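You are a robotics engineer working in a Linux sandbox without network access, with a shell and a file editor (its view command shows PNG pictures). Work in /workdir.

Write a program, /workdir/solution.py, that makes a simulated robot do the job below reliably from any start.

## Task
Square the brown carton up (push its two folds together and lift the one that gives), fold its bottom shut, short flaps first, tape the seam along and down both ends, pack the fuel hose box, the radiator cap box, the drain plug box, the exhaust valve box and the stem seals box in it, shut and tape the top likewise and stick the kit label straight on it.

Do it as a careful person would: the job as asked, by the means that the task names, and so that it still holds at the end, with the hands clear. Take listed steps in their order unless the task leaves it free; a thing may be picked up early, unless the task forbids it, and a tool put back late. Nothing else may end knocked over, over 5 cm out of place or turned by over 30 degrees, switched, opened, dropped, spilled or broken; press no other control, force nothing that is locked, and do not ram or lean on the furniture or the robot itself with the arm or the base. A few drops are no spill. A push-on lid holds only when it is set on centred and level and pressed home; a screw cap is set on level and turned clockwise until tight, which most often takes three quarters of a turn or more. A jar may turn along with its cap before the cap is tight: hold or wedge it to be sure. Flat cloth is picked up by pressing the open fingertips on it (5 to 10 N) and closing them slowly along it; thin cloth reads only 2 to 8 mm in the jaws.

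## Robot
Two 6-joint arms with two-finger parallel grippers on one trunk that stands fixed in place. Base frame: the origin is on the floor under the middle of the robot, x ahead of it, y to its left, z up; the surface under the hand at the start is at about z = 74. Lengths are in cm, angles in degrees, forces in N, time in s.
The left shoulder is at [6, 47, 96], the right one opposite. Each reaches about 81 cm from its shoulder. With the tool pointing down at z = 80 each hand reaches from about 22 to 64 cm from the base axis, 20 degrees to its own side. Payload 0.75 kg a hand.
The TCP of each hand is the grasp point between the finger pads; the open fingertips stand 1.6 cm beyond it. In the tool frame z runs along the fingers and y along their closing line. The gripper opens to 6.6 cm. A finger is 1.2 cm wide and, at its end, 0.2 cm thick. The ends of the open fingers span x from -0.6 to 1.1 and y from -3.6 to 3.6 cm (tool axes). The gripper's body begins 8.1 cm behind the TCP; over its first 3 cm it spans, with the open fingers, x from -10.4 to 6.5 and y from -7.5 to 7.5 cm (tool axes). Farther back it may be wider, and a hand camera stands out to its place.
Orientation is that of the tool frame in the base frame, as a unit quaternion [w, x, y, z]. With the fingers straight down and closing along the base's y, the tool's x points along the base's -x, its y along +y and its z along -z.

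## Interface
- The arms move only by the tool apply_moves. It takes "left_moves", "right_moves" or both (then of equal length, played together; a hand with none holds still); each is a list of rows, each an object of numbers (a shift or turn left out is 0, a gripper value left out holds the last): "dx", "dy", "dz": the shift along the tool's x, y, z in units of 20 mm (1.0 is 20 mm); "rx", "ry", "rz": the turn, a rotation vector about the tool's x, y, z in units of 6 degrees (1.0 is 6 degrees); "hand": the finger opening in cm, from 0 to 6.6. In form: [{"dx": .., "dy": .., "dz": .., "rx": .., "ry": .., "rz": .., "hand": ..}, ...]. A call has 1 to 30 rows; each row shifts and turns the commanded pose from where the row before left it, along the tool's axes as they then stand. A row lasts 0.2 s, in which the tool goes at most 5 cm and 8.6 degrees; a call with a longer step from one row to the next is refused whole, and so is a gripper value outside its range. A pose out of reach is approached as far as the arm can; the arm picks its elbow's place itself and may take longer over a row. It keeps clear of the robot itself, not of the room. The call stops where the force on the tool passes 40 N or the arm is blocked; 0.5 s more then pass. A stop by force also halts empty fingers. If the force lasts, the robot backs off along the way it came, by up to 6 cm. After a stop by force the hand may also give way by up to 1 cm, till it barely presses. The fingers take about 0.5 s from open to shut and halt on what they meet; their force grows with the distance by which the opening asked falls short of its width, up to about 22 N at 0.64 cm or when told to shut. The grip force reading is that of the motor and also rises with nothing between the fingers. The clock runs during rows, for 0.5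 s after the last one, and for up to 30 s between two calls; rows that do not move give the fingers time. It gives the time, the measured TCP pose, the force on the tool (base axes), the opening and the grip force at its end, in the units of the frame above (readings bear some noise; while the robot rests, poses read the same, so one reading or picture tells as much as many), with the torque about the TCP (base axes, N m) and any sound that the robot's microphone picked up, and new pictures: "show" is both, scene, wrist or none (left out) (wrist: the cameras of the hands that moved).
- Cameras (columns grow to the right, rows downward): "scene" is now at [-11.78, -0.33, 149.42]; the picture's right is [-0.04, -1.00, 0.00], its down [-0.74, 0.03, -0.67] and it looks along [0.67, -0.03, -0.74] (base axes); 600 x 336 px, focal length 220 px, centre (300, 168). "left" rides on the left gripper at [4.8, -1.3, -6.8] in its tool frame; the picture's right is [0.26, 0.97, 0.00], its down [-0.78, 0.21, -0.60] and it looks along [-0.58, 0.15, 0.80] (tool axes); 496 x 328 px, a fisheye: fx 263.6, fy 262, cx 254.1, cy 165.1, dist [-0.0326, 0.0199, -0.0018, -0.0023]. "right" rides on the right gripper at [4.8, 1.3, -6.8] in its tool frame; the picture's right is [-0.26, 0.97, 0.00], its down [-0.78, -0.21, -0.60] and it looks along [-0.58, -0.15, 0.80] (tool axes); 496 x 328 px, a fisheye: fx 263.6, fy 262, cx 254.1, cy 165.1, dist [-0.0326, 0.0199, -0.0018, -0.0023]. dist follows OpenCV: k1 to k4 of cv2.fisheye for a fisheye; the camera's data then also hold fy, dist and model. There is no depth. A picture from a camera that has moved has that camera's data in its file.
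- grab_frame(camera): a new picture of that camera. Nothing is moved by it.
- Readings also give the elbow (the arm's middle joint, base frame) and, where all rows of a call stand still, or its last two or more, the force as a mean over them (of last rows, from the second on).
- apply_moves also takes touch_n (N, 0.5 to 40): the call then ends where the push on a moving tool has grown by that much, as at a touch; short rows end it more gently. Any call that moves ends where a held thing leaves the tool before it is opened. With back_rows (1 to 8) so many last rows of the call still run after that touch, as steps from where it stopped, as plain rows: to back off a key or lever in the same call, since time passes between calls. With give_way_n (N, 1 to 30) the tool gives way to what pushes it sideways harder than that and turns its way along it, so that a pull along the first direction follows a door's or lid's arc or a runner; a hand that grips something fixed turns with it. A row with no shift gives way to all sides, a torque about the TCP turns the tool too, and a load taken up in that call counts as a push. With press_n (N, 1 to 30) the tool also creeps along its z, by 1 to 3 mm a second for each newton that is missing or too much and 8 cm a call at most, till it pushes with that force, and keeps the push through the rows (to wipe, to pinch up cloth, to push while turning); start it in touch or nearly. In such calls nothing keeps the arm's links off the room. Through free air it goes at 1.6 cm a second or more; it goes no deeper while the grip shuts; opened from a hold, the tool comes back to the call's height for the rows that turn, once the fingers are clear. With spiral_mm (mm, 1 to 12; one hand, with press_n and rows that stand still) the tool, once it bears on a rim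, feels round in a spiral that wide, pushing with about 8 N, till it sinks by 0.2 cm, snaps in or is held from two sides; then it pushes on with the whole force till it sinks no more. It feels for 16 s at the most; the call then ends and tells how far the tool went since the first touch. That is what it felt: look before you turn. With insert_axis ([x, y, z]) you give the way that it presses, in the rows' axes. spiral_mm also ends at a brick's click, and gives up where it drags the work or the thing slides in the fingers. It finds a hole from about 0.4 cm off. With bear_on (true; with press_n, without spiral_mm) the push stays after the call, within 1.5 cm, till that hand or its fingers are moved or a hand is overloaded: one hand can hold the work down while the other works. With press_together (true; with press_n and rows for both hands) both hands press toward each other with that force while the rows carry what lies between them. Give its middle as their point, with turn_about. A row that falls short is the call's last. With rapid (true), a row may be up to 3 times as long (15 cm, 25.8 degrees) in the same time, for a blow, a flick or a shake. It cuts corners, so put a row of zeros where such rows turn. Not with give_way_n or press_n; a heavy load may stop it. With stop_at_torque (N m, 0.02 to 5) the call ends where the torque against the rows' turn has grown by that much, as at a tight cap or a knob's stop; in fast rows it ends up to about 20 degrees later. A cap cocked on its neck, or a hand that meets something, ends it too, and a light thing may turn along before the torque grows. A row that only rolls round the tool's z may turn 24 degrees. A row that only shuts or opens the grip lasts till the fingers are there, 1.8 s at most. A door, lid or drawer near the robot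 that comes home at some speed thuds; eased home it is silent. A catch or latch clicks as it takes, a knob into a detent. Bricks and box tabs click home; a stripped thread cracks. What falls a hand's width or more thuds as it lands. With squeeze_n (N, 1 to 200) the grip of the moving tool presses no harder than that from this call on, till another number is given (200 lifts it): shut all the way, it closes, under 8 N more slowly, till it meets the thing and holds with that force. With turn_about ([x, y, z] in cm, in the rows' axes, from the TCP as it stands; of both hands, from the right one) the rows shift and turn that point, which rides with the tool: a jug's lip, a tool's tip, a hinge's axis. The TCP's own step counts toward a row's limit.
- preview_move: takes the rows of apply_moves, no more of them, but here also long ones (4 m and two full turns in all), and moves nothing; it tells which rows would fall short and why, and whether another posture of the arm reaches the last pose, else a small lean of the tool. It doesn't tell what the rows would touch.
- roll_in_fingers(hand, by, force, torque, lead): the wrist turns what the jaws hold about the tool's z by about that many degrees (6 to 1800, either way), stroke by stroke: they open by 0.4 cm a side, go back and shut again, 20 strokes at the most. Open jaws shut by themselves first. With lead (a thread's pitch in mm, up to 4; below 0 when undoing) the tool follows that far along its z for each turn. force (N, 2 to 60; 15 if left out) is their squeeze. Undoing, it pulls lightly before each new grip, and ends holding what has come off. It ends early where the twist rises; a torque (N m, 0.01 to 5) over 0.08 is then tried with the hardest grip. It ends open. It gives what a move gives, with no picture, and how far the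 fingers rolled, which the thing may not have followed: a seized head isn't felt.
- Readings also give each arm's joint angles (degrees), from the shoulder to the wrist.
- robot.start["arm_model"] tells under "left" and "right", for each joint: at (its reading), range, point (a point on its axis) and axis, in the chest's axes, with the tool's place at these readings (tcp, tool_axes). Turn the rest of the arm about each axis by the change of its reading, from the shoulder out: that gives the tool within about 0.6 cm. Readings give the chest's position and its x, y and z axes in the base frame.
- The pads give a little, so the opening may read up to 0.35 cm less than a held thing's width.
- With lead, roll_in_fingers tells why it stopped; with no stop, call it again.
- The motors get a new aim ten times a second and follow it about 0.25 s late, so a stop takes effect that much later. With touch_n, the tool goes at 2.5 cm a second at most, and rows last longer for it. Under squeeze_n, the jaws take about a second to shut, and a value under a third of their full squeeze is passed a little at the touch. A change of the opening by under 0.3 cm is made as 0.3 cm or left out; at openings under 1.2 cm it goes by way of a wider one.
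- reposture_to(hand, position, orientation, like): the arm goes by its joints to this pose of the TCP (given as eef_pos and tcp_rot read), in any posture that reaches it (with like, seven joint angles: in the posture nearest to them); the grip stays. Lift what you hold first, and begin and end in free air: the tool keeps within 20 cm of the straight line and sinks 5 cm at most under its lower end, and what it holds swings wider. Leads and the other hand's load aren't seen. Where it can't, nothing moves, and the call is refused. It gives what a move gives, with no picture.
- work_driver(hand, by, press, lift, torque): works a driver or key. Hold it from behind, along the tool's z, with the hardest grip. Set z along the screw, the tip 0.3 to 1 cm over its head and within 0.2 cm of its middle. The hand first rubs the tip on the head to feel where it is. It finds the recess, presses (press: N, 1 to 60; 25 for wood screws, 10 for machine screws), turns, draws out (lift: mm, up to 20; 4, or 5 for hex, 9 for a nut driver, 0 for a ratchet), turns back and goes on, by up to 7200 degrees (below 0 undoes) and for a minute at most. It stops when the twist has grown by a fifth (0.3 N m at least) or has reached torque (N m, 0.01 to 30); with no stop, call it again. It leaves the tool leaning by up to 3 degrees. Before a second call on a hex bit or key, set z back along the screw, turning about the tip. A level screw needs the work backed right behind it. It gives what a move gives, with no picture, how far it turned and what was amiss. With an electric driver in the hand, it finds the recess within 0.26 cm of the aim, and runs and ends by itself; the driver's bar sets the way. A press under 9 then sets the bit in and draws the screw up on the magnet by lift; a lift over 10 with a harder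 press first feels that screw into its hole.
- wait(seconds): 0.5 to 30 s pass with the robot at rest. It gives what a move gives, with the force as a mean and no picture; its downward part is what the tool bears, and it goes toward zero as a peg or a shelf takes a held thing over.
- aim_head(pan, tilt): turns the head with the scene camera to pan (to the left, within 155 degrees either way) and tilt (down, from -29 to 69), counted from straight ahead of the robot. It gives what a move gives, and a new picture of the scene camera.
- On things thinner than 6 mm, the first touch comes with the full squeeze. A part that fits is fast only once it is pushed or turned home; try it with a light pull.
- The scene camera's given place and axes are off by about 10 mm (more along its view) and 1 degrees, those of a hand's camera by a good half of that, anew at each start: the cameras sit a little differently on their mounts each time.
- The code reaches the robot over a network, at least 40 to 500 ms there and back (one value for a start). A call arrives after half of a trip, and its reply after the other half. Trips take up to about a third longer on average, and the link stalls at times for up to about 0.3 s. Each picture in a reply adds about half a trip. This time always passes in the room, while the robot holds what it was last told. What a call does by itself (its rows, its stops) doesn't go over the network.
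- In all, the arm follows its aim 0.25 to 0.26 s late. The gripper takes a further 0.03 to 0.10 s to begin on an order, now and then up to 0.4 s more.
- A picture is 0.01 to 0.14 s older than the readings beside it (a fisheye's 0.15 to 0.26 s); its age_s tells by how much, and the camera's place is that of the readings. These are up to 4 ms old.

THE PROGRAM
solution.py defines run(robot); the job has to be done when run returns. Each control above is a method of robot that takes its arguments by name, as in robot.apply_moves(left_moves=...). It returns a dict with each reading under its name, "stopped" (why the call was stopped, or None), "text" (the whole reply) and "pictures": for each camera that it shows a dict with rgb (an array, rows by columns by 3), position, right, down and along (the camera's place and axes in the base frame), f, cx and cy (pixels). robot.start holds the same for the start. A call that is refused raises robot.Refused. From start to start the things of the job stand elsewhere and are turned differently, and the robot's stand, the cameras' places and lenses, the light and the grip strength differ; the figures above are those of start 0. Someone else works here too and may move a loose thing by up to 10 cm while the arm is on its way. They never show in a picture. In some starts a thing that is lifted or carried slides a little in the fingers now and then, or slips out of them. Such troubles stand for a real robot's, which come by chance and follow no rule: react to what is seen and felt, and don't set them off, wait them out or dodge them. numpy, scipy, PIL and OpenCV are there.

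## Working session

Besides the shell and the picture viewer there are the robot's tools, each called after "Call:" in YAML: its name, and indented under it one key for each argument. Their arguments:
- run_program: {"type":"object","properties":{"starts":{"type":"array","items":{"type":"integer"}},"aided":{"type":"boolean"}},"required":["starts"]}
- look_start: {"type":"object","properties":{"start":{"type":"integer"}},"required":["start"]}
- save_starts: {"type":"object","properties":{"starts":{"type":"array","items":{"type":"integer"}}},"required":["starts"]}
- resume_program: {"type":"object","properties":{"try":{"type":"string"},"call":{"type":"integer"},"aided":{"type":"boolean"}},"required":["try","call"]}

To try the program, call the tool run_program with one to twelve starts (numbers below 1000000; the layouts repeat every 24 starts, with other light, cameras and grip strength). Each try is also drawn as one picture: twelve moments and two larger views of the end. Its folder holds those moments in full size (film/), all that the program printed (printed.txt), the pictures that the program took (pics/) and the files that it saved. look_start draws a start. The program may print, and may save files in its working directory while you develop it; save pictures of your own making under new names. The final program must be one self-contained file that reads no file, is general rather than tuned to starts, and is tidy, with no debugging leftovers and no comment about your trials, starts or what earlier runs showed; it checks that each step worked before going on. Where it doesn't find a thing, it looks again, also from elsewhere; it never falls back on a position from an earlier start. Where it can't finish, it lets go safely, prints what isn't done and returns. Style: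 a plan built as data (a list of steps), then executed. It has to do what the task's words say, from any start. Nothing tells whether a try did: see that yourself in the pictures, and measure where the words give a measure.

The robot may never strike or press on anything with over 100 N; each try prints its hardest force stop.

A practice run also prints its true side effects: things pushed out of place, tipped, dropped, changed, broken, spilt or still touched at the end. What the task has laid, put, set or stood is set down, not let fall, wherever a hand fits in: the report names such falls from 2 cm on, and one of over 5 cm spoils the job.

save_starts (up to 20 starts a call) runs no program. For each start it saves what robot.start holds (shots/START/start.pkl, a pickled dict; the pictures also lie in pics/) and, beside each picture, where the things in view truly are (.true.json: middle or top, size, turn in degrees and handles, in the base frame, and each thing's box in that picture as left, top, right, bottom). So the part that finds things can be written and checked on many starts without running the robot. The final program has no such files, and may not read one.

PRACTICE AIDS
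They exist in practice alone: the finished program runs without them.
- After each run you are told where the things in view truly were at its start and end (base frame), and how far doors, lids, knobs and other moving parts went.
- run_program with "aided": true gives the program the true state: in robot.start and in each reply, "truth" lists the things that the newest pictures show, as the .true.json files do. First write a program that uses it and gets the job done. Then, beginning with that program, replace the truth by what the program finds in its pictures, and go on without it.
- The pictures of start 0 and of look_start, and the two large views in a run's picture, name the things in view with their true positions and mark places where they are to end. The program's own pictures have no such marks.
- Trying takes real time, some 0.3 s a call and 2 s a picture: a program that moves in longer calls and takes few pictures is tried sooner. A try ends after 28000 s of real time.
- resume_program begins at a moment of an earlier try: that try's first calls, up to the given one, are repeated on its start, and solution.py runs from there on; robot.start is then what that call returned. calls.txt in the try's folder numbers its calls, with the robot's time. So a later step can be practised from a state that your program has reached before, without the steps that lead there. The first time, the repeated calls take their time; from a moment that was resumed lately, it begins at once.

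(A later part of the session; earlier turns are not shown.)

```bash
cd /workdir && ls && wc -l src/* && cat src/steps.py
```

```text
at.py
b.sh
design.py
dry.py
e.py
ed.py
film.sh
ik1.py
last.sh
lay.py
lay2.py
lg.sh
mont.py
old
pic.sh
pics
rec.py
runs
shots
show.sh
sid.py
sid2.py
solution.py
src
src_108
src_112
src_116
start0
sum.sh
t.py
t1.py
t2.py
t3.py
tb.py
tc.py
tc2.sh
tcal.py
tf.py
tg.py
tg2.py
tg3.py
tg4.py
tg5.py
tg6.py
tg7.py
tg8.py
th.py
tk.py
tl.py
tl2.py
tm.py
tn.py
tools.py
ts.py
tt.py
tv.py
v
zoom.py
    78 src/carton.py
   352 src/core.py
   180 src/dbg.py
     8 src/e1.py
    28 src/e2.py
    81 src/explore_base.py
   189 src/eyes.py
    52 src/eyes_true.py
    55 src/gun.py
   931 src/steps.py
   195 src/vision.py
     1 src/x.py
  2150 total


# ---------------------------------------------------------------- the steps

BOXES = {'fuel hose box': (10, 4.5, 4), 'radiator cap box': (6.2, 5.5, 4), 'drain plug box': (9, 4.8, 2.6),
         'exhaust valve box': (10.5, 2.8, 2.8), 'stem seals box': (6, 4.5, 2.2)}
PACKING = {'drain plug box': (7.3, 0, 12), 'exhaust valve box': (-3.4, 0, -3), 'fuel hose box': (1.5, 0, 0),
           'radiator cap box': (7.5, 2.6, 6), 'stem seals box': (1.0, 4, 0)}
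SIDE = {'left': 1, 'right': -1}
OPEN = 6.6
PARKED = {hand: Pose([22, 64 * s, 102], rot(Z, 30 * s) @ DOWN) for hand, s in SIDE.items()}
READY = {hand: Pose([32, 32 * s, 102], DOWN) for hand, s in SIDE.items()}
GAZES = [(0, 57), (20, 62), (-20, 52)]
FEEDER_RIM = [(x, y, 0) for x in (-6, 6) for y in (-3.4, 2.6, 8.6)]
LOOKOUTS = [(75, 40, 65, -30, 85, -5), (25, 25, 80, 30, 75, -90), (35, -5, 130, 25, 25, -100),
            (40, 0, 140, 125, 30, 10), (20, 30, 90, 65, 80, 45), (60, 10, 95, 0, 25, 130)]


def both(value):
    return dict.fromkeys(HANDS, value)


def leaning(toward, tilt, camera=-1):
    """The tool pointing down and `toward` a level direction, its camera under it (-1) or over it (1)."""
    return frame(toward * sin(tilt) - Z * cos(tilt), x=camera * (toward * cos(tilt) + Z * sin(tilt)))


class Job:
    """The robot and what it knows about the things on the table."""

    def __init__(self, robot):
        self.rig = Rig(robot)
        self.eyes = Eyes(self.rig)
        self.carton, self.boxes, self.gun, self.label = None, dict.fromkeys(BOXES), None, None
        self.site = self.bench = self.gun_home = self.hold = self.taken_at = None
        self.outcomes, self.bare = [], set(TAPE_RUNS)

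    def search(self, what, look):
        """What look() finds with the head, which turns elsewhere if need be."""
        for pan, tilt in GAZES:
            if (pan, tilt) != GAZES[0]:
                self.rig.robot.aim_head(pan=pan, tilt=tilt)
            found = look()
            if (pan, tilt) != GAZES[0]:
                self.rig.robot.aim_head(pan=GAZES[0][0], tilt=GAZES[0][1])
            if found:
                return found
        raise Trouble(f'{what} is not to be seen')

    def see_boxes(self):
        self.boxes = self.search('a box', lambda: self.eyes.boxes(list(self.boxes)))

    def see_gun(self):
        self.gun = self.search('the tape gun', self.eyes.gun)

    def see_label(self):
        self.label = self.search('the label', self.eyes.label)

    def see_carton(self):
        """Looks for the carton in the foreseen outcomes of its last handling, and as it was before."""
        guesses, self.outcomes = self.outcomes + [self.carton], []
        self.carton = self.search('the carton', lambda: self.eyes.carton(guesses))
        return self.carton

    def approach(self, poses, **options):
        """Brings the hands to poses(carton), anew whenever the carton is then seen elsewhere."""
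        for _ in range(3):
            before = self.carton.pose
            self.rig.move(poses(self.carton), **options)
            shift, turn = self.see_carton().pose.gap(before)
            if shift < 1.5 and turn < 6:
                break
        return self.carton


def survey(job):
    rig, eyes = job.rig, job.eyes
    rig.robot.aim_head(pan=0, tilt=57)
    for hand in HANDS:
        rig.anchor(hand, READY[hand])
    rig.move(PARKED, speed=22, grip=both(OPEN))
    shots = [('scene', None, eyes.view())]
    for hand in HANDS:
        rig.move({hand: READY[hand]}, speed=22)
        for q in LOOKOUTS:
            rig.move({hand: swing(hand, rig.aim[hand], pose_for(hand, q))}, speed=22, spin=40, rest=2)
            shots.append((hand, rig.joints(hand), eyes.view(hand)))
        rig.move({hand: swing(hand, rig.aim[hand], READY[hand]) + [PARKED[hand]]}, speed=22, spin=40)
    job.carton = eyes.calibrate(shots)
    rig.rebase()
    job.see_boxes()
    job.see_gun()
    job.see_label()
    job.gun_home = job.gun
    off_feeder = [y + (37.5 if abs(x - 46) < 4 else 32) for x, y, _ in job.label @ FEEDER_RIM]
    job.site = Pose([46, max(job.gun.p[1] + 30, *off_feeder, -2), TABLE])
    job.bench = Pose([35.5, max(job.gun.p[1] + 19, job.label.p[1] + 22, -8), TABLE], rot(Z, 140))


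def level(pose):
    return Pose(pose.p * (1, 1, 0), rot(Z, heading(pose.R[:, 0])))


def footing(carton):
    """The level frame on the table under the carton, its y toward the left wall."""
    return Pose([*carton.pose.p[:2], TABLE], rot(Z, heading(carton.pose.R[:, 0]) - 90))


def outside(points, pose, size):
    """How far the nearest of the points lies outside a block (negative inside)."""
    beyond = np.abs(pose.inv() @ points) - np.asarray(size) / 2
    return (np.linalg.norm(np.maximum(beyond, 0), axis=-1) + np.minimum(beyond.max(-1), 0)).min()


def rim(name):
    """Points around a box, just over its foot."""
    length, width, height = BOXES[name]
    return np.array([(x * length / 2, y * width / 2, 1 - height / 2) for x in np.linspace(-1, 1, 5) for y in (-1, 0, 1)])


FINGERS = np.array([(x * (0.85 + 0.36 * up), y * (3.6 + 0.45 * up), TIP - up)
                    for up in (0, 1.5, 3, 4.5) for x in (-1, 0, 1) for y in (-1, 1)])


def elbow_room(pose):
    """How many degrees the left arm's joints stay off their limits, and off folding it against its own base."""
    q = joints_for('left', pose)
    return joint_room(q) if q is None else min(joint_room(q), 160 - q[2])


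def box_grip(job, name):
    """The handiest way to take a box with the left hand, in the box's axes, and how awkward it is."""
    box, (length, width, height) = job.boxes[name], BOXES[name]
    best = np.inf, None
    for flip, shift, tilt, lean, skew in product((0, 180), (0, -length / 5, length / 5), (0, 15, -15, 30, -30, 45, -45),
                                                 (0, 4 * height, -4 * height), (0, 10, -10, 20, -20)):
        cost = abs(shift) / 2 + abs(tilt) / 10 + abs(lean) / 2 + abs(skew) / (OPEN - width)
        if cost < best[0]:
            grip = tip_at([shift, 0, max(-0.4, height / 2 - 2.2)], rot(Z, flip + skew) @ rot(X, lean) @ rot(Y, tilt) @ DOWN)
            if elbow_room(box @ grip) > 5:
                room = min([outside(box @ grip @ FINGERS, job.boxes[other], BOXES[other]) for other in job.boxes if other != name] + [1.2])
                best = min(best, (cost + 8 * (1.2 - room) + abs(joints_for('left', box @ grip)[5]) / 400, grip), key=lambda option: option[0])
    return best


def take_box(job, name):
    """Lifts a box off the table; returns the grip on it."""
    rig = job.rig
    for _ in range(8):
        cost, grip = box_grip(job, name)
        if cost > 3 and stretch(job.boxes[name]) > 58:
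            draw_near(job, name)
        elif hover(job, name, job.boxes[name] @ grip):
            at = job.boxes[name] @ grip
            rig.move({'left': at.back(3.5)}, speed=8)
            rig.move({'left': at}, speed=5)
            rig.grip({'left': 0}, squeeze_n=10)
            job.taken_at = at
            rig.move({'left': at + 6 * Z}, speed=10)
            if abs(rig.opening('left') - BOXES[name][1]) < 0.5:
                straight = frame(grip.R[:, 2] * vec(1, 0, 1), y=Y * np.sign(grip.R[1, 1]))
                return Pose(straight @ grip.R.T @ grip.p, straight)
            set_box_down(job, at + 0.5 * Z)
            look_for_boxes(job)
    raise Trouble(f'the {name} could not be picked up')


def set_box_down(job, at):
    rig = job.rig
    rig.move({'left': swing('left', rig.aim['left'], at + 8 * Z) + [at + 3 * Z]})
    rig.lower('left', at, 1)
    job.taken_at = None
    rig.grip({'left': OPEN})


def hover(job, name, pose):
    """Looks at a box with the left hand's camera, from behind a pose; tells whether it is where it was taken to be."""
    rig, planned = job.rig, job.boxes[name]
    rig.move({'left': swing('left', rig.aim['left'], pose @ Pose([3, 0, -6]) + 3 * Z)}, grip={'left': OPEN})
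    seen = job.eyes.box(name, planned)
    if seen:
        job.boxes[name] = seen
    else:
        look_for_boxes(job)
    return seen and np.less(seen.gap(planned), (2, 15)).all()


def draw_near(job, name):
    """Drags a box that stands too far off to be gripped toward the left arm, under the fingertips."""
    rig, box = job.rig, job.boxes[name]
    others = [(job.boxes[other], BOXES[other]) for other in job.boxes if other != name] + [(footing(job.carton), (28, 41, 8))]

    def ease(way):
        swept = np.vstack([box @ rim(name) + share * way for share in np.linspace(0.1, 1, 10)])
        return min([outside(swept, *other) for other in others] + [2]) - np.linalg.norm(way) / 10
    ways = [length * rot(Z, turn) @ X for length in range(3, 34, 2) for turn in range(60, 220, 10)]
    way = max((way for way in ways if stretch(box + way) < 56), key=ease)
    finger = tip_at(BOXES[name][2] / 2 * Z - BOXES[name][1] / 6 * unit(way), leaning(unit((box.p - SHOULDER['left']) * (1, 1, 0)), 25))
    if hover(job, name, within_reach('left', finger + box.p)):
        at = within_reach('left', finger + job.boxes[name].p)
        rig.move({'left': at + 2 * Z}, grip={'left': 1.5})
        depth = rig.press(lambda depth: {'left': at + -depth * Z}, 0.3, 1.5, 0.6)
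        rig.move({'left': at + (way - depth * Z)}, speed=6)
        look_for_boxes(job)


def stretch(pose):
    return np.hypot(*(pose.p - SHOULDER['left'])[:2])


def free_spot(job, name, grip, border):
    """The nearest place left of the border where a box can stand apart from the others."""
    spots = [Pose([x, y, TABLE + BOXES[name][2] / 2], rot(Z, yaw))
             for x in range(28, 62, 2) for y in range(34, 72, 2) for yaw in (0, 90, 180, 270)]
    spots.sort(key=lambda spot: -spot.p[1] + 0.3 * spot.p[0] + spot.gap(job.boxes[name])[1] / 30)
    for apart in (4.5, 3.5, 2.5):
        for spot in spots:
            edge = spot @ rim(name)
            if (edge[:, 1].min() > border and job.eyes.on_table(edge).min() > 1.5 + BOXES[name][2] and stretch(spot) < 56
                    and all(outside(edge, job.boxes[other], BOXES[other]) > apart for other in job.boxes if other != name)
                    and elbow_room(spot @ grip) > 15):
                return spot
    raise Trouble(f'there is no room on the table for the {name}')


def make_room(job):
    rig = job.rig
    border = max(job.site.p[1] + 27, 33)
    for _ in range(12):
        cost = {name: box_grip(job, name)[0] for name in job.boxes}
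        astray = [name for name, box in job.boxes.items()
                  if (box @ rim(name))[:, 1].min() < border - 1.5 or stretch(box) > 58 or cost[name] > 3]
        if not astray:
            return rig.move(READY, speed=22)
        name = min(astray, key=cost.get)
        grip = take_box(job, name)
        set_box_down(job, free_spot(job, name, grip, border) @ grip)
        look_for_boxes(job)
    raise Trouble('the boxes are still in the way')


def slide_flat(job):
    rig = job.rig
    for slack in (1.5, 1.5, 2, 3, None):
        here = footing(job.see_carton())
        require(slack, 'the flat carton does not slide')
        if job.carton.stands or (np.abs(here.p - job.site.p - Y) < (slack, slack + 1, 1)).all() and here.gap(job.site)[1] < 6 * slack:
            return
        here = footing(job.approach(lambda carton: on_flat(footing(carton), 11), grip=both(OPEN)))
        depth = rig.press(lambda depth: on_flat(here, -depth), 0.5, 2.5, 0.7)
        job.outcomes = [job.carton.carried(job.site @ here.inv()), lying(job.site, 8)]
        rig.move(on_flat(job.site, -depth), speed=6, spin=15)
        rig.move(on_flat(job.site, 12))


def lying(ground, square):
    """The carton on its front wall, opened this far from lying flat around `ground`."""
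    return Carton(ground @ Pose([0, WIDTH / 2 * (1 - cos(square)), WIDTH / 2 * sin(square) + CARD], frame(X, x=Y)), square)


def break_open(job):
    """Pushes the flat carton's two folds together and lifts the right one."""
    rig = job.rig
    for tilt in (36, 42, 30, 38):
        if job.see_carton().square > 17:
            return
        ground = footing(job.approach(lambda carton: at_folds(footing(carton) + 9 * Z, tilt, 0, -2),
                                      grip={'left': OPEN, 'right': 3.5}, squeeze_n=200))
        hands = partial(at_folds, ground, tilt)
        job.outcomes, push = [lying(ground, 60), lying(ground, 29)], -2.0
        rig.move(hands(0, push), speed=8)
        for _ in range(4):
            strain = (rig.lag('left') - rig.lag('right')) @ ground.R[:, 1]
            if strain < 1.7:
                push += 2.6 - 1.1 * strain
                rig.move(hands(0, push), speed=4)
        rig.move(through([hands(angle, push - ease) for angle, ease in [(5, 0), (10, 0), (18, 0.5), (30, 1.3), (45, 1.8), (60, 2)]]), speed=4)
        opened = job.see_carton().square > 30
        job.outcomes = [lying(ground, 29), lying(ground, 2)]
        if opened:
            rig.move(through([hands(angle, push - 2.3) for angle in (75, 88, 98)]), speed=5)
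        back = (85, 70, 55, 40, 25, 20) if opened else (40, 20, 5)
        rig.move(through([hands(angle, push - 3.5) for angle in back] + [hands(back[-1], -3)]), speed=10)
        rig.move({hand: [rig.aim[hand] + vec(0, s, 9), READY[hand]] for hand, s in SIDE.items()})
    raise Trouble('the flat carton does not open')


def flap_grips(top, angle, skew=0.0):
    """The hands' poses that hold both upper short flaps at this angle, the walls `skew` off square."""
    grips = {}
    for hand, s in SIDE.items():
        lean = 0 if hand == 'left' else (heading(top.R[:, 0]) % 360 - 90) / 3
        wall = top @ Pose(on_flap(hand, 'short', 0, 0, 0), rot(Z, skew) @ rot(Y, -s * angle))
        grips[hand] = wall @ Pose([0, 0, 7.2], rot(X, -lean) @ frame(-Z, x=Y))
    return grips


def through(stages):
    return {hand: [stage[hand] for stage in stages] for hand in stages[0]}


def stand_up(job):
    """Lifts the lying carton by its upper bottom flap and sets it down on its top flaps."""
    rig = job.rig
    if job.carton.stands:
        return
    grip, y = partial(on_back_flap, np.interp(job.site.p[1], (8, 22), (-35, -27))), max(-1, job.site.p[1] - 13)
    carton = job.approach(lambda carton: {'left': swing('left', rig.aim['left'], grip(back_hinge(carton), 0, 38) + vec(-2.4, 0, 8))},
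                          grip={'left': OPEN})
    hinge, ground = back_hinge(carton), footing(carton)
    rig.move({'left': [grip(hinge, 0, 38) + vec(x, 0, 1.2) for x in (-2.4, 1.2)]}, speed=8)
< truncated lines 384-682 >
....carton).R[:, 1], clear]})
    job.hold = job.eyes.held_gun(job.hold)
    rig.move({'left': [rig.aim['left'] + 6 * Z, READY['left']]})


def lay_gun_down(job):
    rig = job.rig
    grip = job.gun_home @ Pose(job.hold.p, gun_grip(55).R)
    rig.move({'right': swing('right', rig.aim['right'], grip + 20 * Z) + [grip + 8 * Z]}, speed=12, spin=25)
    rig.lower('right', grip, 0.5)
    rig.load['right'] = 0
    rig.grip({'right': OPEN})
    rig.move({'right': [grip.back(8)] + swing('right', grip.back(10) + 8 * Z, PARKED['right'])})
    job.see_gun()
    rig.move({'right': READY['right']}, speed=22)


def is_taped(job):
    """Whether tape runs along the whole upper seam and down both ends; notes where it doesn't."""
    rig, top = job.rig, deck(job.see_carton())
    job.bare = set(TAPE_RUNS)
    if min(job.carton.upper('long')) > 70:
        rig.move({'right': swing('right', rig.aim['right'], top @ Pose([-21, 9, 6], rot(Z, -30) @ DOWN))}, rest=2)
        job.bare = {'far end'} if job.eyes.taped('right', top, *TAPE_RUNS['far end']) < 0.8 else set()
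        rig.move({'right': swing('right', rig.aim['right'], READY['right'])})
        job.bare |= {name for name in ('seam', 'near end') if job.eyes.taped('scene', top, *TAPE_RUNS[name]) < 0.8}
    return not job.bare


def check_tape(job):
    require(is_taped(job), f'tape is lacking on the {" and the ".join(sorted(job.bare))}')


REST_HEIGHTS = (13.62, 8.85, 5.2)
ROLL_GRIPS = (tip_at([12.2, -5.4, -14.4], leaning(Y, 65)), tip_at([12.2, -10, -6], leaning(Y, 72)))


def quarters(carton):
    """By how many quarter turns the carton is off standing bottom up."""
    return round(1 + carton.pose.R[2, 2])


def roll_over(job, quarter):
    """Rolls the carton a quarter turn to the right by a short top flap; a finger first pushes the long one aside."""
    rig, grip = job.rig, ROLL_GRIPS[quarter]
    if quarters(job.carton) > quarter:
        return
    rig.move({'left': swing('left', rig.aim['left'], deck(job.carton) @ (grip + vec(0, -14, 14)))}, grip={'left': 4})
    here = deck(job.approach(lambda carton: {'left': deck(carton) @ (grip + vec(0, -10, 3))}))
    if quarter == 0:
        steady = here @ tip_at([5, 6.5, 0], leaning(-Y, 30))
        rig.move({'right': [steady + 9 * Z, steady + 3 * Z]}, grip={'right': OPEN})
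        rig.press(lambda depth: {'right': steady + -depth * Z}, 1, 3, 1.8)
    rig.move({'left': [here @ (grip + -5 * Y), here @ grip]}, speed=5)
    rig.grip({'left': 0}, squeeze_n=200)
    rig.move({'right': [rig.aim['right'] + 8 * Z, READY['right']]})
    require(holds_card(rig, 'left'), 'the top flap was missed')
    way = []
    for angle in range(0, 91, 10):
        pose = here.toward(job.bench + 5 * Y, angle / 90) @ Pose(R=rot(X, -angle))
        pose.p[2] = TABLE + REST_HEIGHTS[quarter] * cos(angle) + REST_HEIGHTS[quarter + 1] * sin(angle)
        way.append(pose @ Pose(DECK * Z) @ grip)
    job.outcomes = [job.carton.carried(way[-1] @ (here @ grip).inv())]
    job.outcomes[0].flaps |= {('back', 'top'): 18} | {(wall, 'bottom'): 90 for wall in WALLS}
    rig.move({'left': [pose + Z for pose in way] + way[-1:]}, speed=8, spin=25)
    rig.grip({'left': 4})
    rig.move({'left': [way[-1].back(8), way[-1].back(8) + 14 * Y]})
    job.bare = set(TAPE_RUNS)
    require(quarters(job.see_carton()) > quarter, 'the carton did not roll over')


def spreading(hand, kind, angle, off):
    """The open jaws astride a flap, the inner finger this far off its inner face."""
    out = OUTWARD[hand, kind]
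    R = rot(X, -15) @ frame(-Z, x=Y) if kind == 'short' else frame(-Z - 0.25 * out, x=X)
    return tip_at(on_flap(hand, kind, angle, 6.3, -off) + OPEN / 2 * R[:, 1] * np.sign(R[:, 1] @ out), R)


def spread_flaps(job, kind):
    rig = job.rig
    for last in (-70, -85, None):
        first = max(job.carton.upper(kind))
        if first < -17:
            return
        require(last, f'the {kind} flaps do not stay spread')
        top = deck(job.approach(lambda carton: {hand: deck(carton) @ spreading(hand, kind, first, 2.5) + 7 * Z for hand in HANDS}, grip=both(OPEN)))
        job.outcomes = [job.carton.folded(dict.fromkeys(PAIRS[kind], -29))]
        rig.move({hand: [top @ spreading(hand, kind, first, 2.5)] + [top @ spreading(hand, kind, angle, 0) for angle in np.linspace(first, last, 4)]
                  for hand in HANDS}, speed=8)
        rig.move({hand: [top @ spreading(hand, kind, -30, 2), top @ spreading(hand, kind, -10, 2) + 7 * Z, READY[hand]] for hand in HANDS})
        job.see_carton()


def pack(job, name):
    rig = job.rig
    if name not in job.boxes:
        return
    x, floor, lean = PACKING[name]
    _, width, height = BOXES[name]
    grip = take_box(job, name)
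    rig.move({'left': rig.aim['left'] + 14 * Z})
    top = deck(job.see_carton())
    place = top @ Pose([x, 1, floor + height / 2 - 9.5], rot(Z, 90 * np.sign(grip.R[0, 0])))
    at = (place.turned(top.R[:, 1], -lean) + width / 2 * sin(abs(lean)) * Z) @ grip
    over = at + (top.p[2] + 15 - at.p[2]) * Z
    rig.move({'left': swing('left', rig.aim['left'], over)})
    rig.move({'left': at + 3 * Z}, speed=10)
    rig.lower('left', at, 1)
    require(abs(rig.opening('left') - width) < 0.6, f'the {name} slipped out of the hand')
    job.taken_at = None
    rig.grip({'left': min(OPEN, width + 1)})
    rig.move({'left': [at.back(4), over]}, speed=10)
    rig.grip({'left': OPEN})
    require(job.eyes.box(name, place, True), f'the {name} is not seen in the carton')
    del job.boxes[name]
    rig.move({'left': swing('left', over, READY['left'])})


LABEL_SPOT = Pose([0, 4.4, 0], rot(Z, 90))
WRIST_FLIP = vec(0, 0, 0, 180, 0, 180)


def label_grip(pitch):
    """The hand on the label's free end; the label's axes: origin in its middle, y away from that end."""
    return tip_at([0, -4.1, 0], rot(X, -pitch) @ rot(Z, 15) @ frame(Y, x=-X))


def take_label(job):
    rig = job.rig
    rig.move({'right': PARKED['right']}, speed=22, grip={'right': OPEN})
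    job.see_label()
    above = within_reach('right', job.label @ (label_grip(20) + vec(0, -4, 12)))
    rig.anchor('right', above, wrap(joints_for('right', above) + WRIST_FLIP))
    rig.move({'right': job.label @ (label_grip(36) + vec(0, -4, 3))}, speed=6)
    label = job.eyes.near_label(job.label)
    require(label, 'the label is not seen on its feeder')
    rig.grip({'right': 3.5})
    rig.move({'right': [label @ (label_grip(36) + vec(0, back, 0.3)) for back in (-4, -0.3)]}, speed=4)
    rig.grip({'right': 0}, squeeze_n=200)
    rig.move({'right': label @ (label_grip(15) + vec(0, 2, 14))}, speed=5)


def lay_label(job):
    rig = job.rig
    aim = spot = deck(job.see_carton()) @ LABEL_SPOT
    way = [rig.aim['right'].toward(spot @ (label_grip(25) + 11 * Z), share) for share in np.linspace(0, 1, 7)]
    rig.move({'right': way})
    for _ in range(3):
        rig.move({'right': aim @ (label_grip(25) + 3.5 * Z)}, speed=4)
        seen = job.eyes.laid_label(spot @ Pose(1.8 * Z, rot(X, -17)))
        require(seen, 'the label is not in the hand')
        if np.less(level(seen).gap(level(spot)), (1.2, 3)).all():
            break
        aim = level(spot) @ level(seen).inv() @ aim
        rig.move({'right': aim @ (label_grip(25) + 7 * Z)}, speed=6)
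    rig.move({'right': aim @ (label_grip(25) + 3.5 * Z)}, speed=4)
    finger = tip_at(spot @ (3 * Y), deck(job.carton).R @ leaning(Y, 40))
    rig.move({'left': [finger + vec(0, 8, 10), finger + 4 * Z]}, grip={'left': 2.5})
    rig.press(lambda depth: {'left': finger + -depth * Z}, 1, 3, 1.2)
    rig.grip({'right': 1.5})
    rig.move({'right': rig.aim['right'] + -4 * spot.R[:, 1]}, speed=3)
    rig.move({'left': [finger + 6 * Z, READY['left']]})
    rig.move({'right': way[::-1]})
    rig.anchor('right', READY['right'])


def see_laid_label(job):
    """The label on the carton, and where it should be."""
    spot = deck(job.see_carton()) @ LABEL_SPOT
    return job.search('the label', lambda: job.eyes.laid_label(spot)), spot


def press_label(job):
    rig = job.rig
    label, _ = see_laid_label(job)
    for y in (0, -3.8, 3.8):
        at = tip_at(label @ (y * Y), deck(job.carton).R @ frame(-Z, x=X))
        rig.move({'right': at + 3 * Z}, grip={'right': 3.5})
        rig.press(lambda depth: {'right': at + -depth * Z}, 1, 3, 1.2)
        rig.move({'right': at + 3 * Z})
    rig.move({'right': [rig.aim['right'] + 5 * Z, READY['right']]})
    require(Pose.gap(*see_laid_label(job))[1] < 6, 'the label is askew')


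def look_for_boxes(job):
    rig = job.rig
    above = rig.aim['left'] + max(0, 90 - rig.aim['left'].p[2]) * Z
    rig.move({'left': [above] + swing('left', above, PARKED['left'])}, speed=22, grip={'left': OPEN})
    job.see_boxes()


def on_flat(ground, height):
    return {hand: ground @ tip_at([0, 14 * s, height + 1.35 - 0.15 * s], leaning(-s * Y, 18)) for hand, s in SIDE.items()}


def at_folds(ground, tilt, angle, push):
    """The left hand stopping one fold of the flat carton, the right one pushing the other, raised to this angle."""
    lean, height = (np.interp(angle, (20, 55, 88), stages) for stages in ((10, 25, 49), (0.15, 0.8, 1.8)))
    fold = vec(0, push - 3.5 - WIDTH * cos(angle), WIDTH * sin(angle) + np.interp(angle, (0, 30, 60, 80), (0.45, 0.2, -1.2, -2)))
    return {'left': ground @ tip_at([0, 21.6, height], leaning(-Y, lean)),
            'right': ground @ tip_at(fold, leaning(Y, np.interp(angle, (60, 95), (tilt, 48))))}


def on_back_flap(swivel, hinge, rise, pitch):
    return hinge @ Pose(6.8 * vec(-cos(rise), 0, sin(rise)), frame(rot(Y, pitch) @ rot(Z, swivel) @ X, x=Y))


def back_hinge(carton):
    return Pose(carton.pose @ carton.flap('back', 'bottom')[0], footing(carton).R) @ Pose([0, 4.5, -0.2])


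def holds_card(rig, hand):
    return 0.1 < rig.opening(hand) < 0.8


def push_long_flaps(job, hands, x):
    rig = job.rig
    first = min(job.carton.upper('long'))
    top = deck(job.carton) @ Pose(x * X)
    start = {hand: folding_long(hand, first, 4.5) for hand in hands}
    corner = {hand: top @ (start[hand] + (19 * SIDE[hand] - x) * X) for hand in hands}
    rig.move({hand: [corner[hand], top @ start[hand]] for hand in hands}, grip=dict.fromkeys(hands, 3))
    job.outcomes = [job.carton.folded({job.carton.long_wall(hand): 90 for hand in hands})]
    rig.move({hand: [top @ folding_long(hand, angle) for angle in np.linspace(first, 90, 8)] for hand in hands}, speed=8)
    rig.press(lambda depth: {hand: top @ folding_long(hand, 90, -depth) for hand in hands}, 1, 3, 2)
    job.see_carton()


def fold_long_top_flaps(job):
    """The boxes leave no room to crease the left short flap, so it is held till the first long flap covers it."""
    rig, top = job.rig, deck(job.carton)
    if max(job.carton.upper('long')) > 35:
        return push_long_flaps(job, HANDS, 2.5)
    rig.move({'left': [top @ holding_short(*at) for at in [(-1, 8), (4, 6), (4.5, 0.5), (4.5, -2.2)]]}, speed=8)
    job.carton = job.carton.folded({'left': 92})
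    push_long_flaps(job, ['right'], 2.5)
    rig.move({'left': [top @ holding_short(*at) for at in [(4.5, 2), (-6, 4)]]})
    push_long_flaps(job, ['left'], 2.5)


def hold_seam(job):
    rig, top = job.rig, deck(job.carton)
    rig.move({'left': [top @ folding_long('left', angle, 2) for angle in (90, 65, 40)] + [top @ astride_seam(-2.5, 8)]}, grip={'left': OPEN})
    rig.move({'left': [top @ astride_seam(*at) for at in [(-1.8, 4.5), (-0.4, 2.5), (0, 0.5)]]}, speed=6)
    rig.press(lambda depth: {'left': top @ astride_seam(0, -depth)}, 1, 3, 2.4)
    rig.move({'right': [rig.aim['right'] + vec(0, -12, 10), READY['right']]})
    require(min(job.see_carton().upper('long')) > 70, 'the long flaps are not held shut')


def holds_gun(rig):
    return 1.6 < rig.opening('right') < 3.2


def back_off(rig, hand):
    rig.grip({hand: min(OPEN, rig.opening(hand) + 2)})
    back = rig.aim[hand].back(5)
    rig.escape(hand, back + np.clip(102 - back.p[2], 0, 10) * Z)


def withdraw(job):
    """After a trouble: puts down what the hands hold, takes them clear and looks at the carton anew."""
    rig = job.rig
    rig.rebase()
    if rig.load['right'] and holds_gun(rig):
        away = unit((rig.aim['right'].p - job.carton.pose.p) * (1, 1, 0))
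        rig.escape('right', rig.aim['right'] + (1.5 * away + 2 * Z))
        rig.escape('right', rig.aim['right'] + vec(-3, -3, 10))
        back_off(rig, 'left')
        rig.unwind('left', READY['left'])
        rig.unwind('right', beside_carton(job))
        lay_gun_down(job)
    if job.taken_at and 1.5 < rig.opening('left') < 6:
        rig.move({'left': rig.aim['left'] + max(0, 98 - rig.aim['left'].p[2]) * Z}, speed=8)
        set_box_down(job, job.taken_at)
    rig.load['right'], job.taken_at = 0, None
    for hand in HANDS:
        back_off(rig, hand)
    for hand in HANDS:
        rig.unwind(hand, READY[hand])
    if job.carton:
        if max(job.carton.upper('long')) > 70:
            job.outcomes.append(job.carton.folded(dict(zip(PAIRS['long'], np.minimum(job.carton.upper('long'), 53)))))
        job.see_carton()


Part = namedtuple('Part', 'name steps done', defaults=[None])
TAPING = [(hold_seam,), (take_gun,), (tape_far_end,), (tape_along_seam,), (tape_near_end,), (tear_tape_off,), (lay_gun_down,), (check_tape,)]
PLAN = [Part('look over the table', [(survey,)]),
        Part('make room for the carton', [(make_room,)]),
        Part('square the carton up', [(slide_flat,), (break_open,), (stand_up,), (true_up,)]),
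        Part('shut and tape its bottom', [(turn_for_taping,), (break_short_creases,), (fold_short_flaps, HANDS), (push_long_flaps, HANDS, 0), *TAPING], is_taped),
        Part('turn it over', [(roll_over, 0), (roll_over, 1), (spread_flaps, 'long'), (spread_flaps, 'short')]),
        *[Part(f'pack the {name}', [(pack, name)]) for name in PACKING],
        Part('shut and tape its top', [(turn_for_taping,), (fold_short_flaps, ['right']), (fold_long_top_flaps,), *TAPING], is_taped),
        Part('lay the label on it', [(take_label,), (lay_label,)]),
        Part('press the label on', [(press_label,)])]
ATTEMPTS = 5


def carry_out(job, part):
    """Runs the steps of one part of the plan, from the first again after a trouble; tells whether it got done."""
    for attempt in range(ATTEMPTS + 1):
        try:
            if attempt:
                withdraw(job)
                if part.done and part.done(job):
                    return True
            if attempt < ATTEMPTS:
                for action, *args in part.steps:
                    action(job, *args)
                return True
        except (Trouble, job.rig.robot.Refused) as trouble:
            print(f'Trouble trying to {part.name}: {trouble}.')
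    return False


def run(robot):
    job = Job(robot)
    for number, part in enumerate(PLAN):
        if not carry_out(job, part):
            return print(f'Not done: {"; ".join(part.name for part in PLAN[number:])}.')
    print('The job is done.')
```

```bash
cd /workdir && sed -n 300,600p src/steps.py
```

```text
def stand_up(job):
    """Lifts the lying carton by its upper bottom flap and sets it down on its top flaps."""
    rig = job.rig
    if job.carton.stands:
        return
    grip, y = partial(on_back_flap, np.interp(job.site.p[1], (8, 22), (-35, -27))), max(-1, job.site.p[1] - 13)
    carton = job.approach(lambda carton: {'left': swing('left', rig.aim['left'], grip(back_hinge(carton), 0, 38) + vec(-2.4, 0, 8))},
                          grip={'left': OPEN})
    hinge, ground = back_hinge(carton), footing(carton)
    rig.move({'left': [grip(hinge, 0, 38) + vec(x, 0, 1.2) for x in (-2.4, 1.2)]}, speed=8)
    rig.move({'left': grip(hinge, 0, 0).turned(ground.R[:, 1], 20, ground @ ((FLAP + DECK) * X))}, speed=8)
    rig.grip({'left': 0}, squeeze_n=200)
    require(holds_card(rig, 'left'), 'the bottom flap was missed')
    job.outcomes = [Carton(Pose([36, y + 2, 87.6], frame(-Z, x=Y)), 47)]
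    rig.move({'left': [grip(Pose([x, y, TABLE + z]), rise, rise)
                       for x, z, rise in [(39, 22.5, 30), (40, 24, 60), (42, 21.5, 82), (42, 18.8, 90)]]}, speed=8, spin=25)
    rig.grip({'left': OPEN})
    rig.move({'left': [rig.aim['left'] + vec(0, 6, 5.5), READY['left'] + 6 * Z]})
    require(job.see_carton().stands, 'the carton does not stand')


def true_up(job):
    rig, over = job.rig, 47
    for _ in range(4):
        top = take_short_flaps(job)
        job.outcomes = [Carton(job.carton.pose)]
        rig.move(through([flap_grips(top, -8, skew) for skew in (0, over / 2, over, over / 2, 0)]), spin=20)
        let_go(rig)
        skew = job.see_carton().square - 90
        if abs(skew) < 4:
            return
        over = 47 - skew if skew < 0 else -25
    raise Trouble('the carton does not stay square')


OUTWARD = {('left', 'short'): X, ('right', 'short'): -X, ('left', 'long'): -Y, ('right', 'long'): Y}


def deck(carton):
    """The level frame between the upper long hinges of the standing carton, its x toward the left hand's end."""
    return Pose(carton.pose.p + HINGE_HEIGHT['front'] * Z, rot(Z, 120 + wrap(heading(carton.pose.R[:, 0]) - 120, 180)))


def on_flap(hand, kind, angle, radius, off=0.5):
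    """The point, in the deck's axes, this far from a flap's hinge and off its outer face."""
    out = OUTWARD[hand, kind]
    hinge = out * (LENGTH + CARD) / 2 - CARD * Z if kind == 'short' else out * (WIDTH + CARD) / 2
    return hinge + radius * (Z * cos(angle) - out * sin(angle)) + off * (out * cos(angle) + Z * sin(angle))


def folding_short(hand, angle, off=0.3):
    """The open jaws astride a short wall, the inner finger on its flap."""
    tilt, radius = (np.interp(angle, (-30, 20, 60, 120), stages) for stages in ((38, 35, 30, 12), (7, 6, 5, 4.6)))
    R = rot(Z, 90 + 90 * SIDE[hand]) @ rot(X, -15) @ rot(Y, -tilt) @ frame(-Z, x=Y)
    return tip_at(on_flap(hand, 'short', angle, radius, off) + SIDE[hand] * Y - R[:, 1] * OPEN / 2, R)


def breaking_short(hand, angle, off):
    """The half open jaws astride a short flap, the outer pad on it."""
    R = folding_short(hand, 20).R
    return tip_at(on_flap(hand, 'short', angle, 6.5, off) + 2.25 * R[:, 1], R)


def break_short_creases(job):
    """Bends both short flaps in with the pads, whose friction keeps the open carton from folding up sideways."""
    rig = job.rig
    first = min(job.carton.upper('short'))
    if first > 35 or max(job.carton.upper('long')) > 35:
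        return
    top = deck(job.approach(lambda carton: {hand: deck(carton) @ breaking_short(hand, first, 1.8) + 5 * Z for hand in HANDS}, grip=both(4.5)))
    job.outcomes = [job.carton.folded(both(54))]
    rig.move({hand: [top @ breaking_short(hand, first, 1.8)] + [top @ breaking_short(hand, angle, 0) for angle in np.linspace(first, 100, 8)]
              for hand in HANDS}, speed=8)
    rig.move({hand: [top @ breaking_short(hand, angle, off) for angle, off in [(70, 1), (40, 3)]] for hand in HANDS})
    require(min(job.see_carton().upper('short')) > 35, 'the short flaps do not bend')


def stay_folded(carton, creased):
    return all(angle > (70 if wall in creased else 35) for wall, angle in zip(PAIRS['short'], carton.upper('short')))


def fold_short_flaps(job, creasing):
    """Folds both in; the `creasing` hands pinch theirs against the wall, so that it stays down."""
    rig = job.rig
    first = min(job.carton.upper('short'))
    if stay_folded(job.carton, creasing) or max(job.carton.upper('long')) > 35:
        return
    start = {hand: folding_short(hand, first) + 3.5 * OUTWARD[hand, 'short'] for hand in HANDS}
    rig.move({hand: deck(job.carton) @ start[hand] + 6 * Z for hand in HANDS}, grip=both(OPEN))
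    top = deck(job.approach(lambda carton: {hand: deck(carton) @ start[hand] for hand in HANDS}))
    job.outcomes = [job.carton.folded({wall: 100 if wall in creasing else 57 for wall in HANDS})]
    rig.move({hand: [top @ folding_short(hand, angle) for angle in np.linspace(first, 105, 8)] for hand in HANDS}, speed=8)
    rig.move({hand: [top @ folding_short(hand, 125), top @ tip_at([SIDE[hand] * (LENGTH / 2 - 0.7), SIDE[hand], -4.2], folding_short(hand, 125).R)]
              for hand in creasing}, speed=6)
    rig.grip(dict.fromkeys(creasing, 1.3), squeeze_n=200)
    rig.grip(dict.fromkeys(creasing, OPEN))
    rig.move({hand: [top @ folding_short(hand, angle, 2) for angle in (90, 60, 30)] + [top @ folding_short(hand, 0, 5)] for hand in HANDS})
    require(stay_folded(job.see_carton(), creasing), 'the short flaps do not stay folded')


def take_short_flaps(job):
    """Grips both upper short flaps; returns the deck."""
    rig = job.rig

    def grips(carton, back=0):
        poses = flap_grips(deck(carton), min(-8, np.mean(carton.upper('short'))), carton.pose.R[2, 2] * (90 - carton.square))
        return {hand: pose.back(back) for hand, pose in poses.items()}
    rig.move({hand: pose + 8 * SIDE[hand] * Y for hand, pose in grips(job.carton, 6).items()}, grip=both(OPEN))
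    rig.move(grips(job.approach(lambda carton: grips(carton, 6))), speed=10)
    rig.grip(both(0), squeeze_n=200)
    require(all(holds_card(rig, hand) for hand in HANDS), 'the short flaps were missed')
    return deck(job.carton)


def let_go(rig):
    rig.grip(both(OPEN))
    rig.move({hand: rig.aim[hand].back(6) for hand in HANDS})


def at_long_walls(top, depth):
    return {hand: top @ tip_at(OUTWARD[hand, 'long'] * (WIDTH / 2 + CARD - depth) - 2.5 * Z, folding_long(hand, 50).R) for hand in HANDS}


def turn_for_taping(job):
    """Brings the carton to the bench: by its short flaps, or between the hands once these are folded."""
    rig = job.rig
    there = job.bench + (deck(job.see_carton()).p[2] - TABLE) * Z
    folded = max(job.carton.upper('short') + job.carton.upper('long')) > 30
    if np.less(there.gap(deck(job.carton)), (3, 9) if folded else (1.5, 4)).all():
        return
    if folded:
        rig.move({hand: swing(hand, rig.aim[hand], pose + 12 * Z) for hand, pose in at_long_walls(deck(job.carton), -5).items()}, grip=both(OPEN))
        here = deck(job.approach(lambda carton: at_long_walls(deck(carton), -3)))
        hands = partial(at_long_walls, depth=rig.press(partial(at_long_walls, here), 0.5, 2, 0.6))
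    else:
        here, hands = take_short_flaps(job), partial(flap_grips, angle=-12)
    job.outcomes = [job.carton.carried(there @ here.inv())]
    rig.move(through([hands(here.toward(there, share)) for share in np.linspace(0, 1, 7)]), speed=8, spin=25)
    let_go(rig)
    if folded:
        rig.move({hand: [rig.aim[hand] + 10 * Z, READY[hand]] for hand in HANDS})
    require(np.less(there.gap(deck(job.see_carton())), (4, 12)).all(), 'the carton did not follow the hands')


def folding_long(hand, angle, off=0.5):
    tilt, roll, radius = (np.interp(angle, (-30, 10, 50), stages) for stages in ((46, 42, 42), (32, 24, 18), (7, 6.6, 6)))
    return tip_at(on_flap(hand, 'long', angle, radius, off) - 0.4 * SIDE[hand] * X,
                  rot(Y, 18 if hand == 'left' else -roll) @ leaning(-OUTWARD[hand, 'long'], tilt))


def astride_seam(y, z):
    return tip_at([6.5, y, z], leaning(-X, 42))


def holding_short(inside, z):
    """The left hand's lower finger lying flat on its short flap, this far in from the wall."""
    R = rot(Y, 60) @ frame(-Z, x=-Y)
    return tip_at(vec(LENGTH / 2 - inside, -4.3, z) + R[:, 1] * OPEN / 2, R)


ROLLER = 1.4
ROLLER_AT_WALL = LENGTH / 2 + 0.2 + ROLLER
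TAPE_RUNS = {'far end': (-17.4, -13), 'seam': (-11.5, 11.5), 'near end': (13.2, 17.6)}


def gun_grip(pitch):
    """The hand on the tape gun's handle; the gun's axes: origin in the roller, y to the handle, z along the roller."""
    return Pose([3.3, 18.3, 0], frame([0, -cos(pitch), -sin(pitch)], x=[0, -sin(pitch), cos(pitch)]))


def rolling(top, point, lean):
    """The gun along the seam, leaning ahead, its roller at this point in the deck's axes."""
    return top @ Pose(point, frame(Y, y=[sin(lean), 0, cos(lean)]))


def take_gun(job):
    rig = job.rig
    for _ in range(4):
        rig.move({'right': swing('right', rig.aim['right'], (job.gun @ gun_grip(55)).back(10) + 8 * Z)
                  + [(job.gun @ gun_grip(55)).back(7)]}, grip={'right': OPEN})
        seen = job.eyes.near_gun(job.gun)
        if seen and seen.gap(job.gun)[0] < 4:
            job.gun, grip = seen, seen @ gun_grip(55)
            rig.move({'right': [grip.back(5), grip]}, speed=6)
            rig.grip({'right': 0}, squeeze_n=200)
            rig.load['right'] = 1
            rig.move({'right': grip + 20 * Z}, speed=5)
            if holds_gun(rig):
                job.hold = gun_grip(46)
                return rig.move({'right': swing('right', rig.aim['right'], rolling(deck(job.carton), (-18, 0, 4), -10) @ job.hold)}, spin=25)
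            rig.load['right'] = 0
        rig.move({'right': swing('right', rig.aim['right'] + 5 * Z, PARKED['right'])}, grip={'right': OPEN})
        job.see_gun()
    raise Trouble('the tape gun could not be picked up')


def sight_gun(job):
    """Sees how the gun now sits in the hand, and where the carton is."""
    require(holds_gun(job.rig), 'the tape gun slipped out of the hand')
    job.hold = job.eyes.held_gun(job.hold)
    job.carton = job.eyes.slid_carton(job.carton)
    shift, turn = job.hold.gap(gun_grip(46))
    require(shift < 2.4 and turn < 22, 'the tape gun has slid in the hand')


def carry_gun(job, *stages):
    """Moves the gun over the seam, through stages (x, z, lean) in the deck's axes."""
    job.rig.move({'right': [rolling(deck(job.carton), (x, 0, z), lean) @ job.hold for x, z, lean in stages]}, speed=7, spin=25)


def brace(job, shift):
    """Leans the left hand's hold on the carton along the seam, against the roller's push."""
    job.rig.move({'left': job.rig.aim['left'] + shift * deck(job.carton).R[:, 0]}, speed=4)


def hold_beside_seam(job, y=-6, tilt=45):
    """Moves the left hand off the seam, to hold the carton by one flap; held upright, its pads grip the card."""
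    rig, top = job.rig, deck(job.carton)
    beside = tip_at([0, y, 0], leaning(Y, tilt))
    turn = rig.aim['left'].gap(top @ beside)[1]
    if turn > 15:
        around = [top @ astride_seam(-9, 4), top @ (beside + vec(3, -5, 4))] if turn > 45 else []
        rig.move({'left': [rig.aim['left'] + 6 * Z, *around, top @ beside + 3 * Z]}, speed=10, grip={'left': 3})
        rig.press(lambda depth: {'left': top @ beside + -depth * Z}, 1, 3.5, 2.6)


def stroke(job, way, inward, lean, strain):
    """Rolls the gun along a way in the deck's axes; every 2 cm of tape that stick are heard to rip off the roll."""
    rig, way = job.rig, np.array(way, float)
    rig.move({'right': rolling(deck(job.carton), way[0] - 2 * inward, lean) @ job.hold}, speed=5, spin=25)
    sight_gun(job)
    first, drift = deck(job.carton), np.zeros(3)

    def gun(point, depth):
        top = deck(job.carton)
        return {'right': rolling(top, point - drift + inward * (depth + inward @ (top.inv() @ first.p)), lean) @ job.hold}

    def miss(point):
        off = deck(job.carton).inv() @ sight_roller(job, point, inward) - point
        return np.clip(off - inward * (off @ inward), -1.5, 1.5)
    for _ in range(3):
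        rig.move(gun(way[0], -1.2), speed=5, spin=25)
        depth = rig.press(partial(gun, way[0]), 1, 4, strain)
        off = miss(way[0])
        drift += off
        if abs(off @ Y) < 0.8:
            break
    for leg, (start, end) in enumerate(zip(way, way[1:])):
        if leg:
            hold_beside_seam(job, -6)
        for harder in (0, 0.3, 0.6):
            if harder:
                rig.move(gun(start, depth + harder), speed=3)
            if harder or leg:
                drift += 0.6 * miss(start)
            rig.move(gun(start, depth + harder), speed=3)
            rig.move(gun(end, depth + harder), speed=1.6)
            rips = rig.heard.count('rip')
            if rips >= round(np.linalg.norm(end - start) / 2):
                break
        require(rips, 'the tape does not stick')
    rig.move(gun(way[-1], -1.5), speed=5)


def sight_roller(job, point, inward):
    """Where the roller is that presses on the face through a point; that it touches tells its distance from the head."""
    job.carton = job.eyes.slid_carton(job.carton)
    top = deck(job.carton)
    roller = (job.rig.pose('right') @ job.eyes.held_gun(job.hold).inv()).p
    sight, normal = roller - job.eyes.head, top.R @ inward
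    return roller + sight * ((top @ point - roller) @ normal) / (sight @ normal)


def tape_far_end(job):
    if 'far end' in job.bare:
        sight_gun(job)
        carry_gun(job, (-17, 2, -15), (-16, -3, -25))
        brace(job, -1)
        stroke(job, [(-ROLLER_AT_WALL, 0, z) for z in (-4.9, -0.9)], X, -33, 1.5)
        carry_gun(job, (-14, 3, -20))
        brace(job, 1)


def tape_along_seam(job):
    if 'seam' in job.bare:
        stroke(job, [(x, 0, ROLLER) for x in (-11, -3, 3, 11)], -Z, 8, 1.4)


def tape_near_end(job):
    if 'near end' in job.bare:
        hold_beside_seam(job)
        carry_gun(job, (14.5, 4, 15), (15, 3, 55))
        hold_beside_seam(job, -3.5, 20)
        sight_gun(job)
        brace(job, 1.5)
        stroke(job, [(ROLLER_AT_WALL, 0, z) for z in (-0.5, -4.7)], -X, 55, 1)
        brace(job, -1.5)
        carry_gun(job, (18, -3, 35), (24, 1, 20), (22, 10, 0))
```

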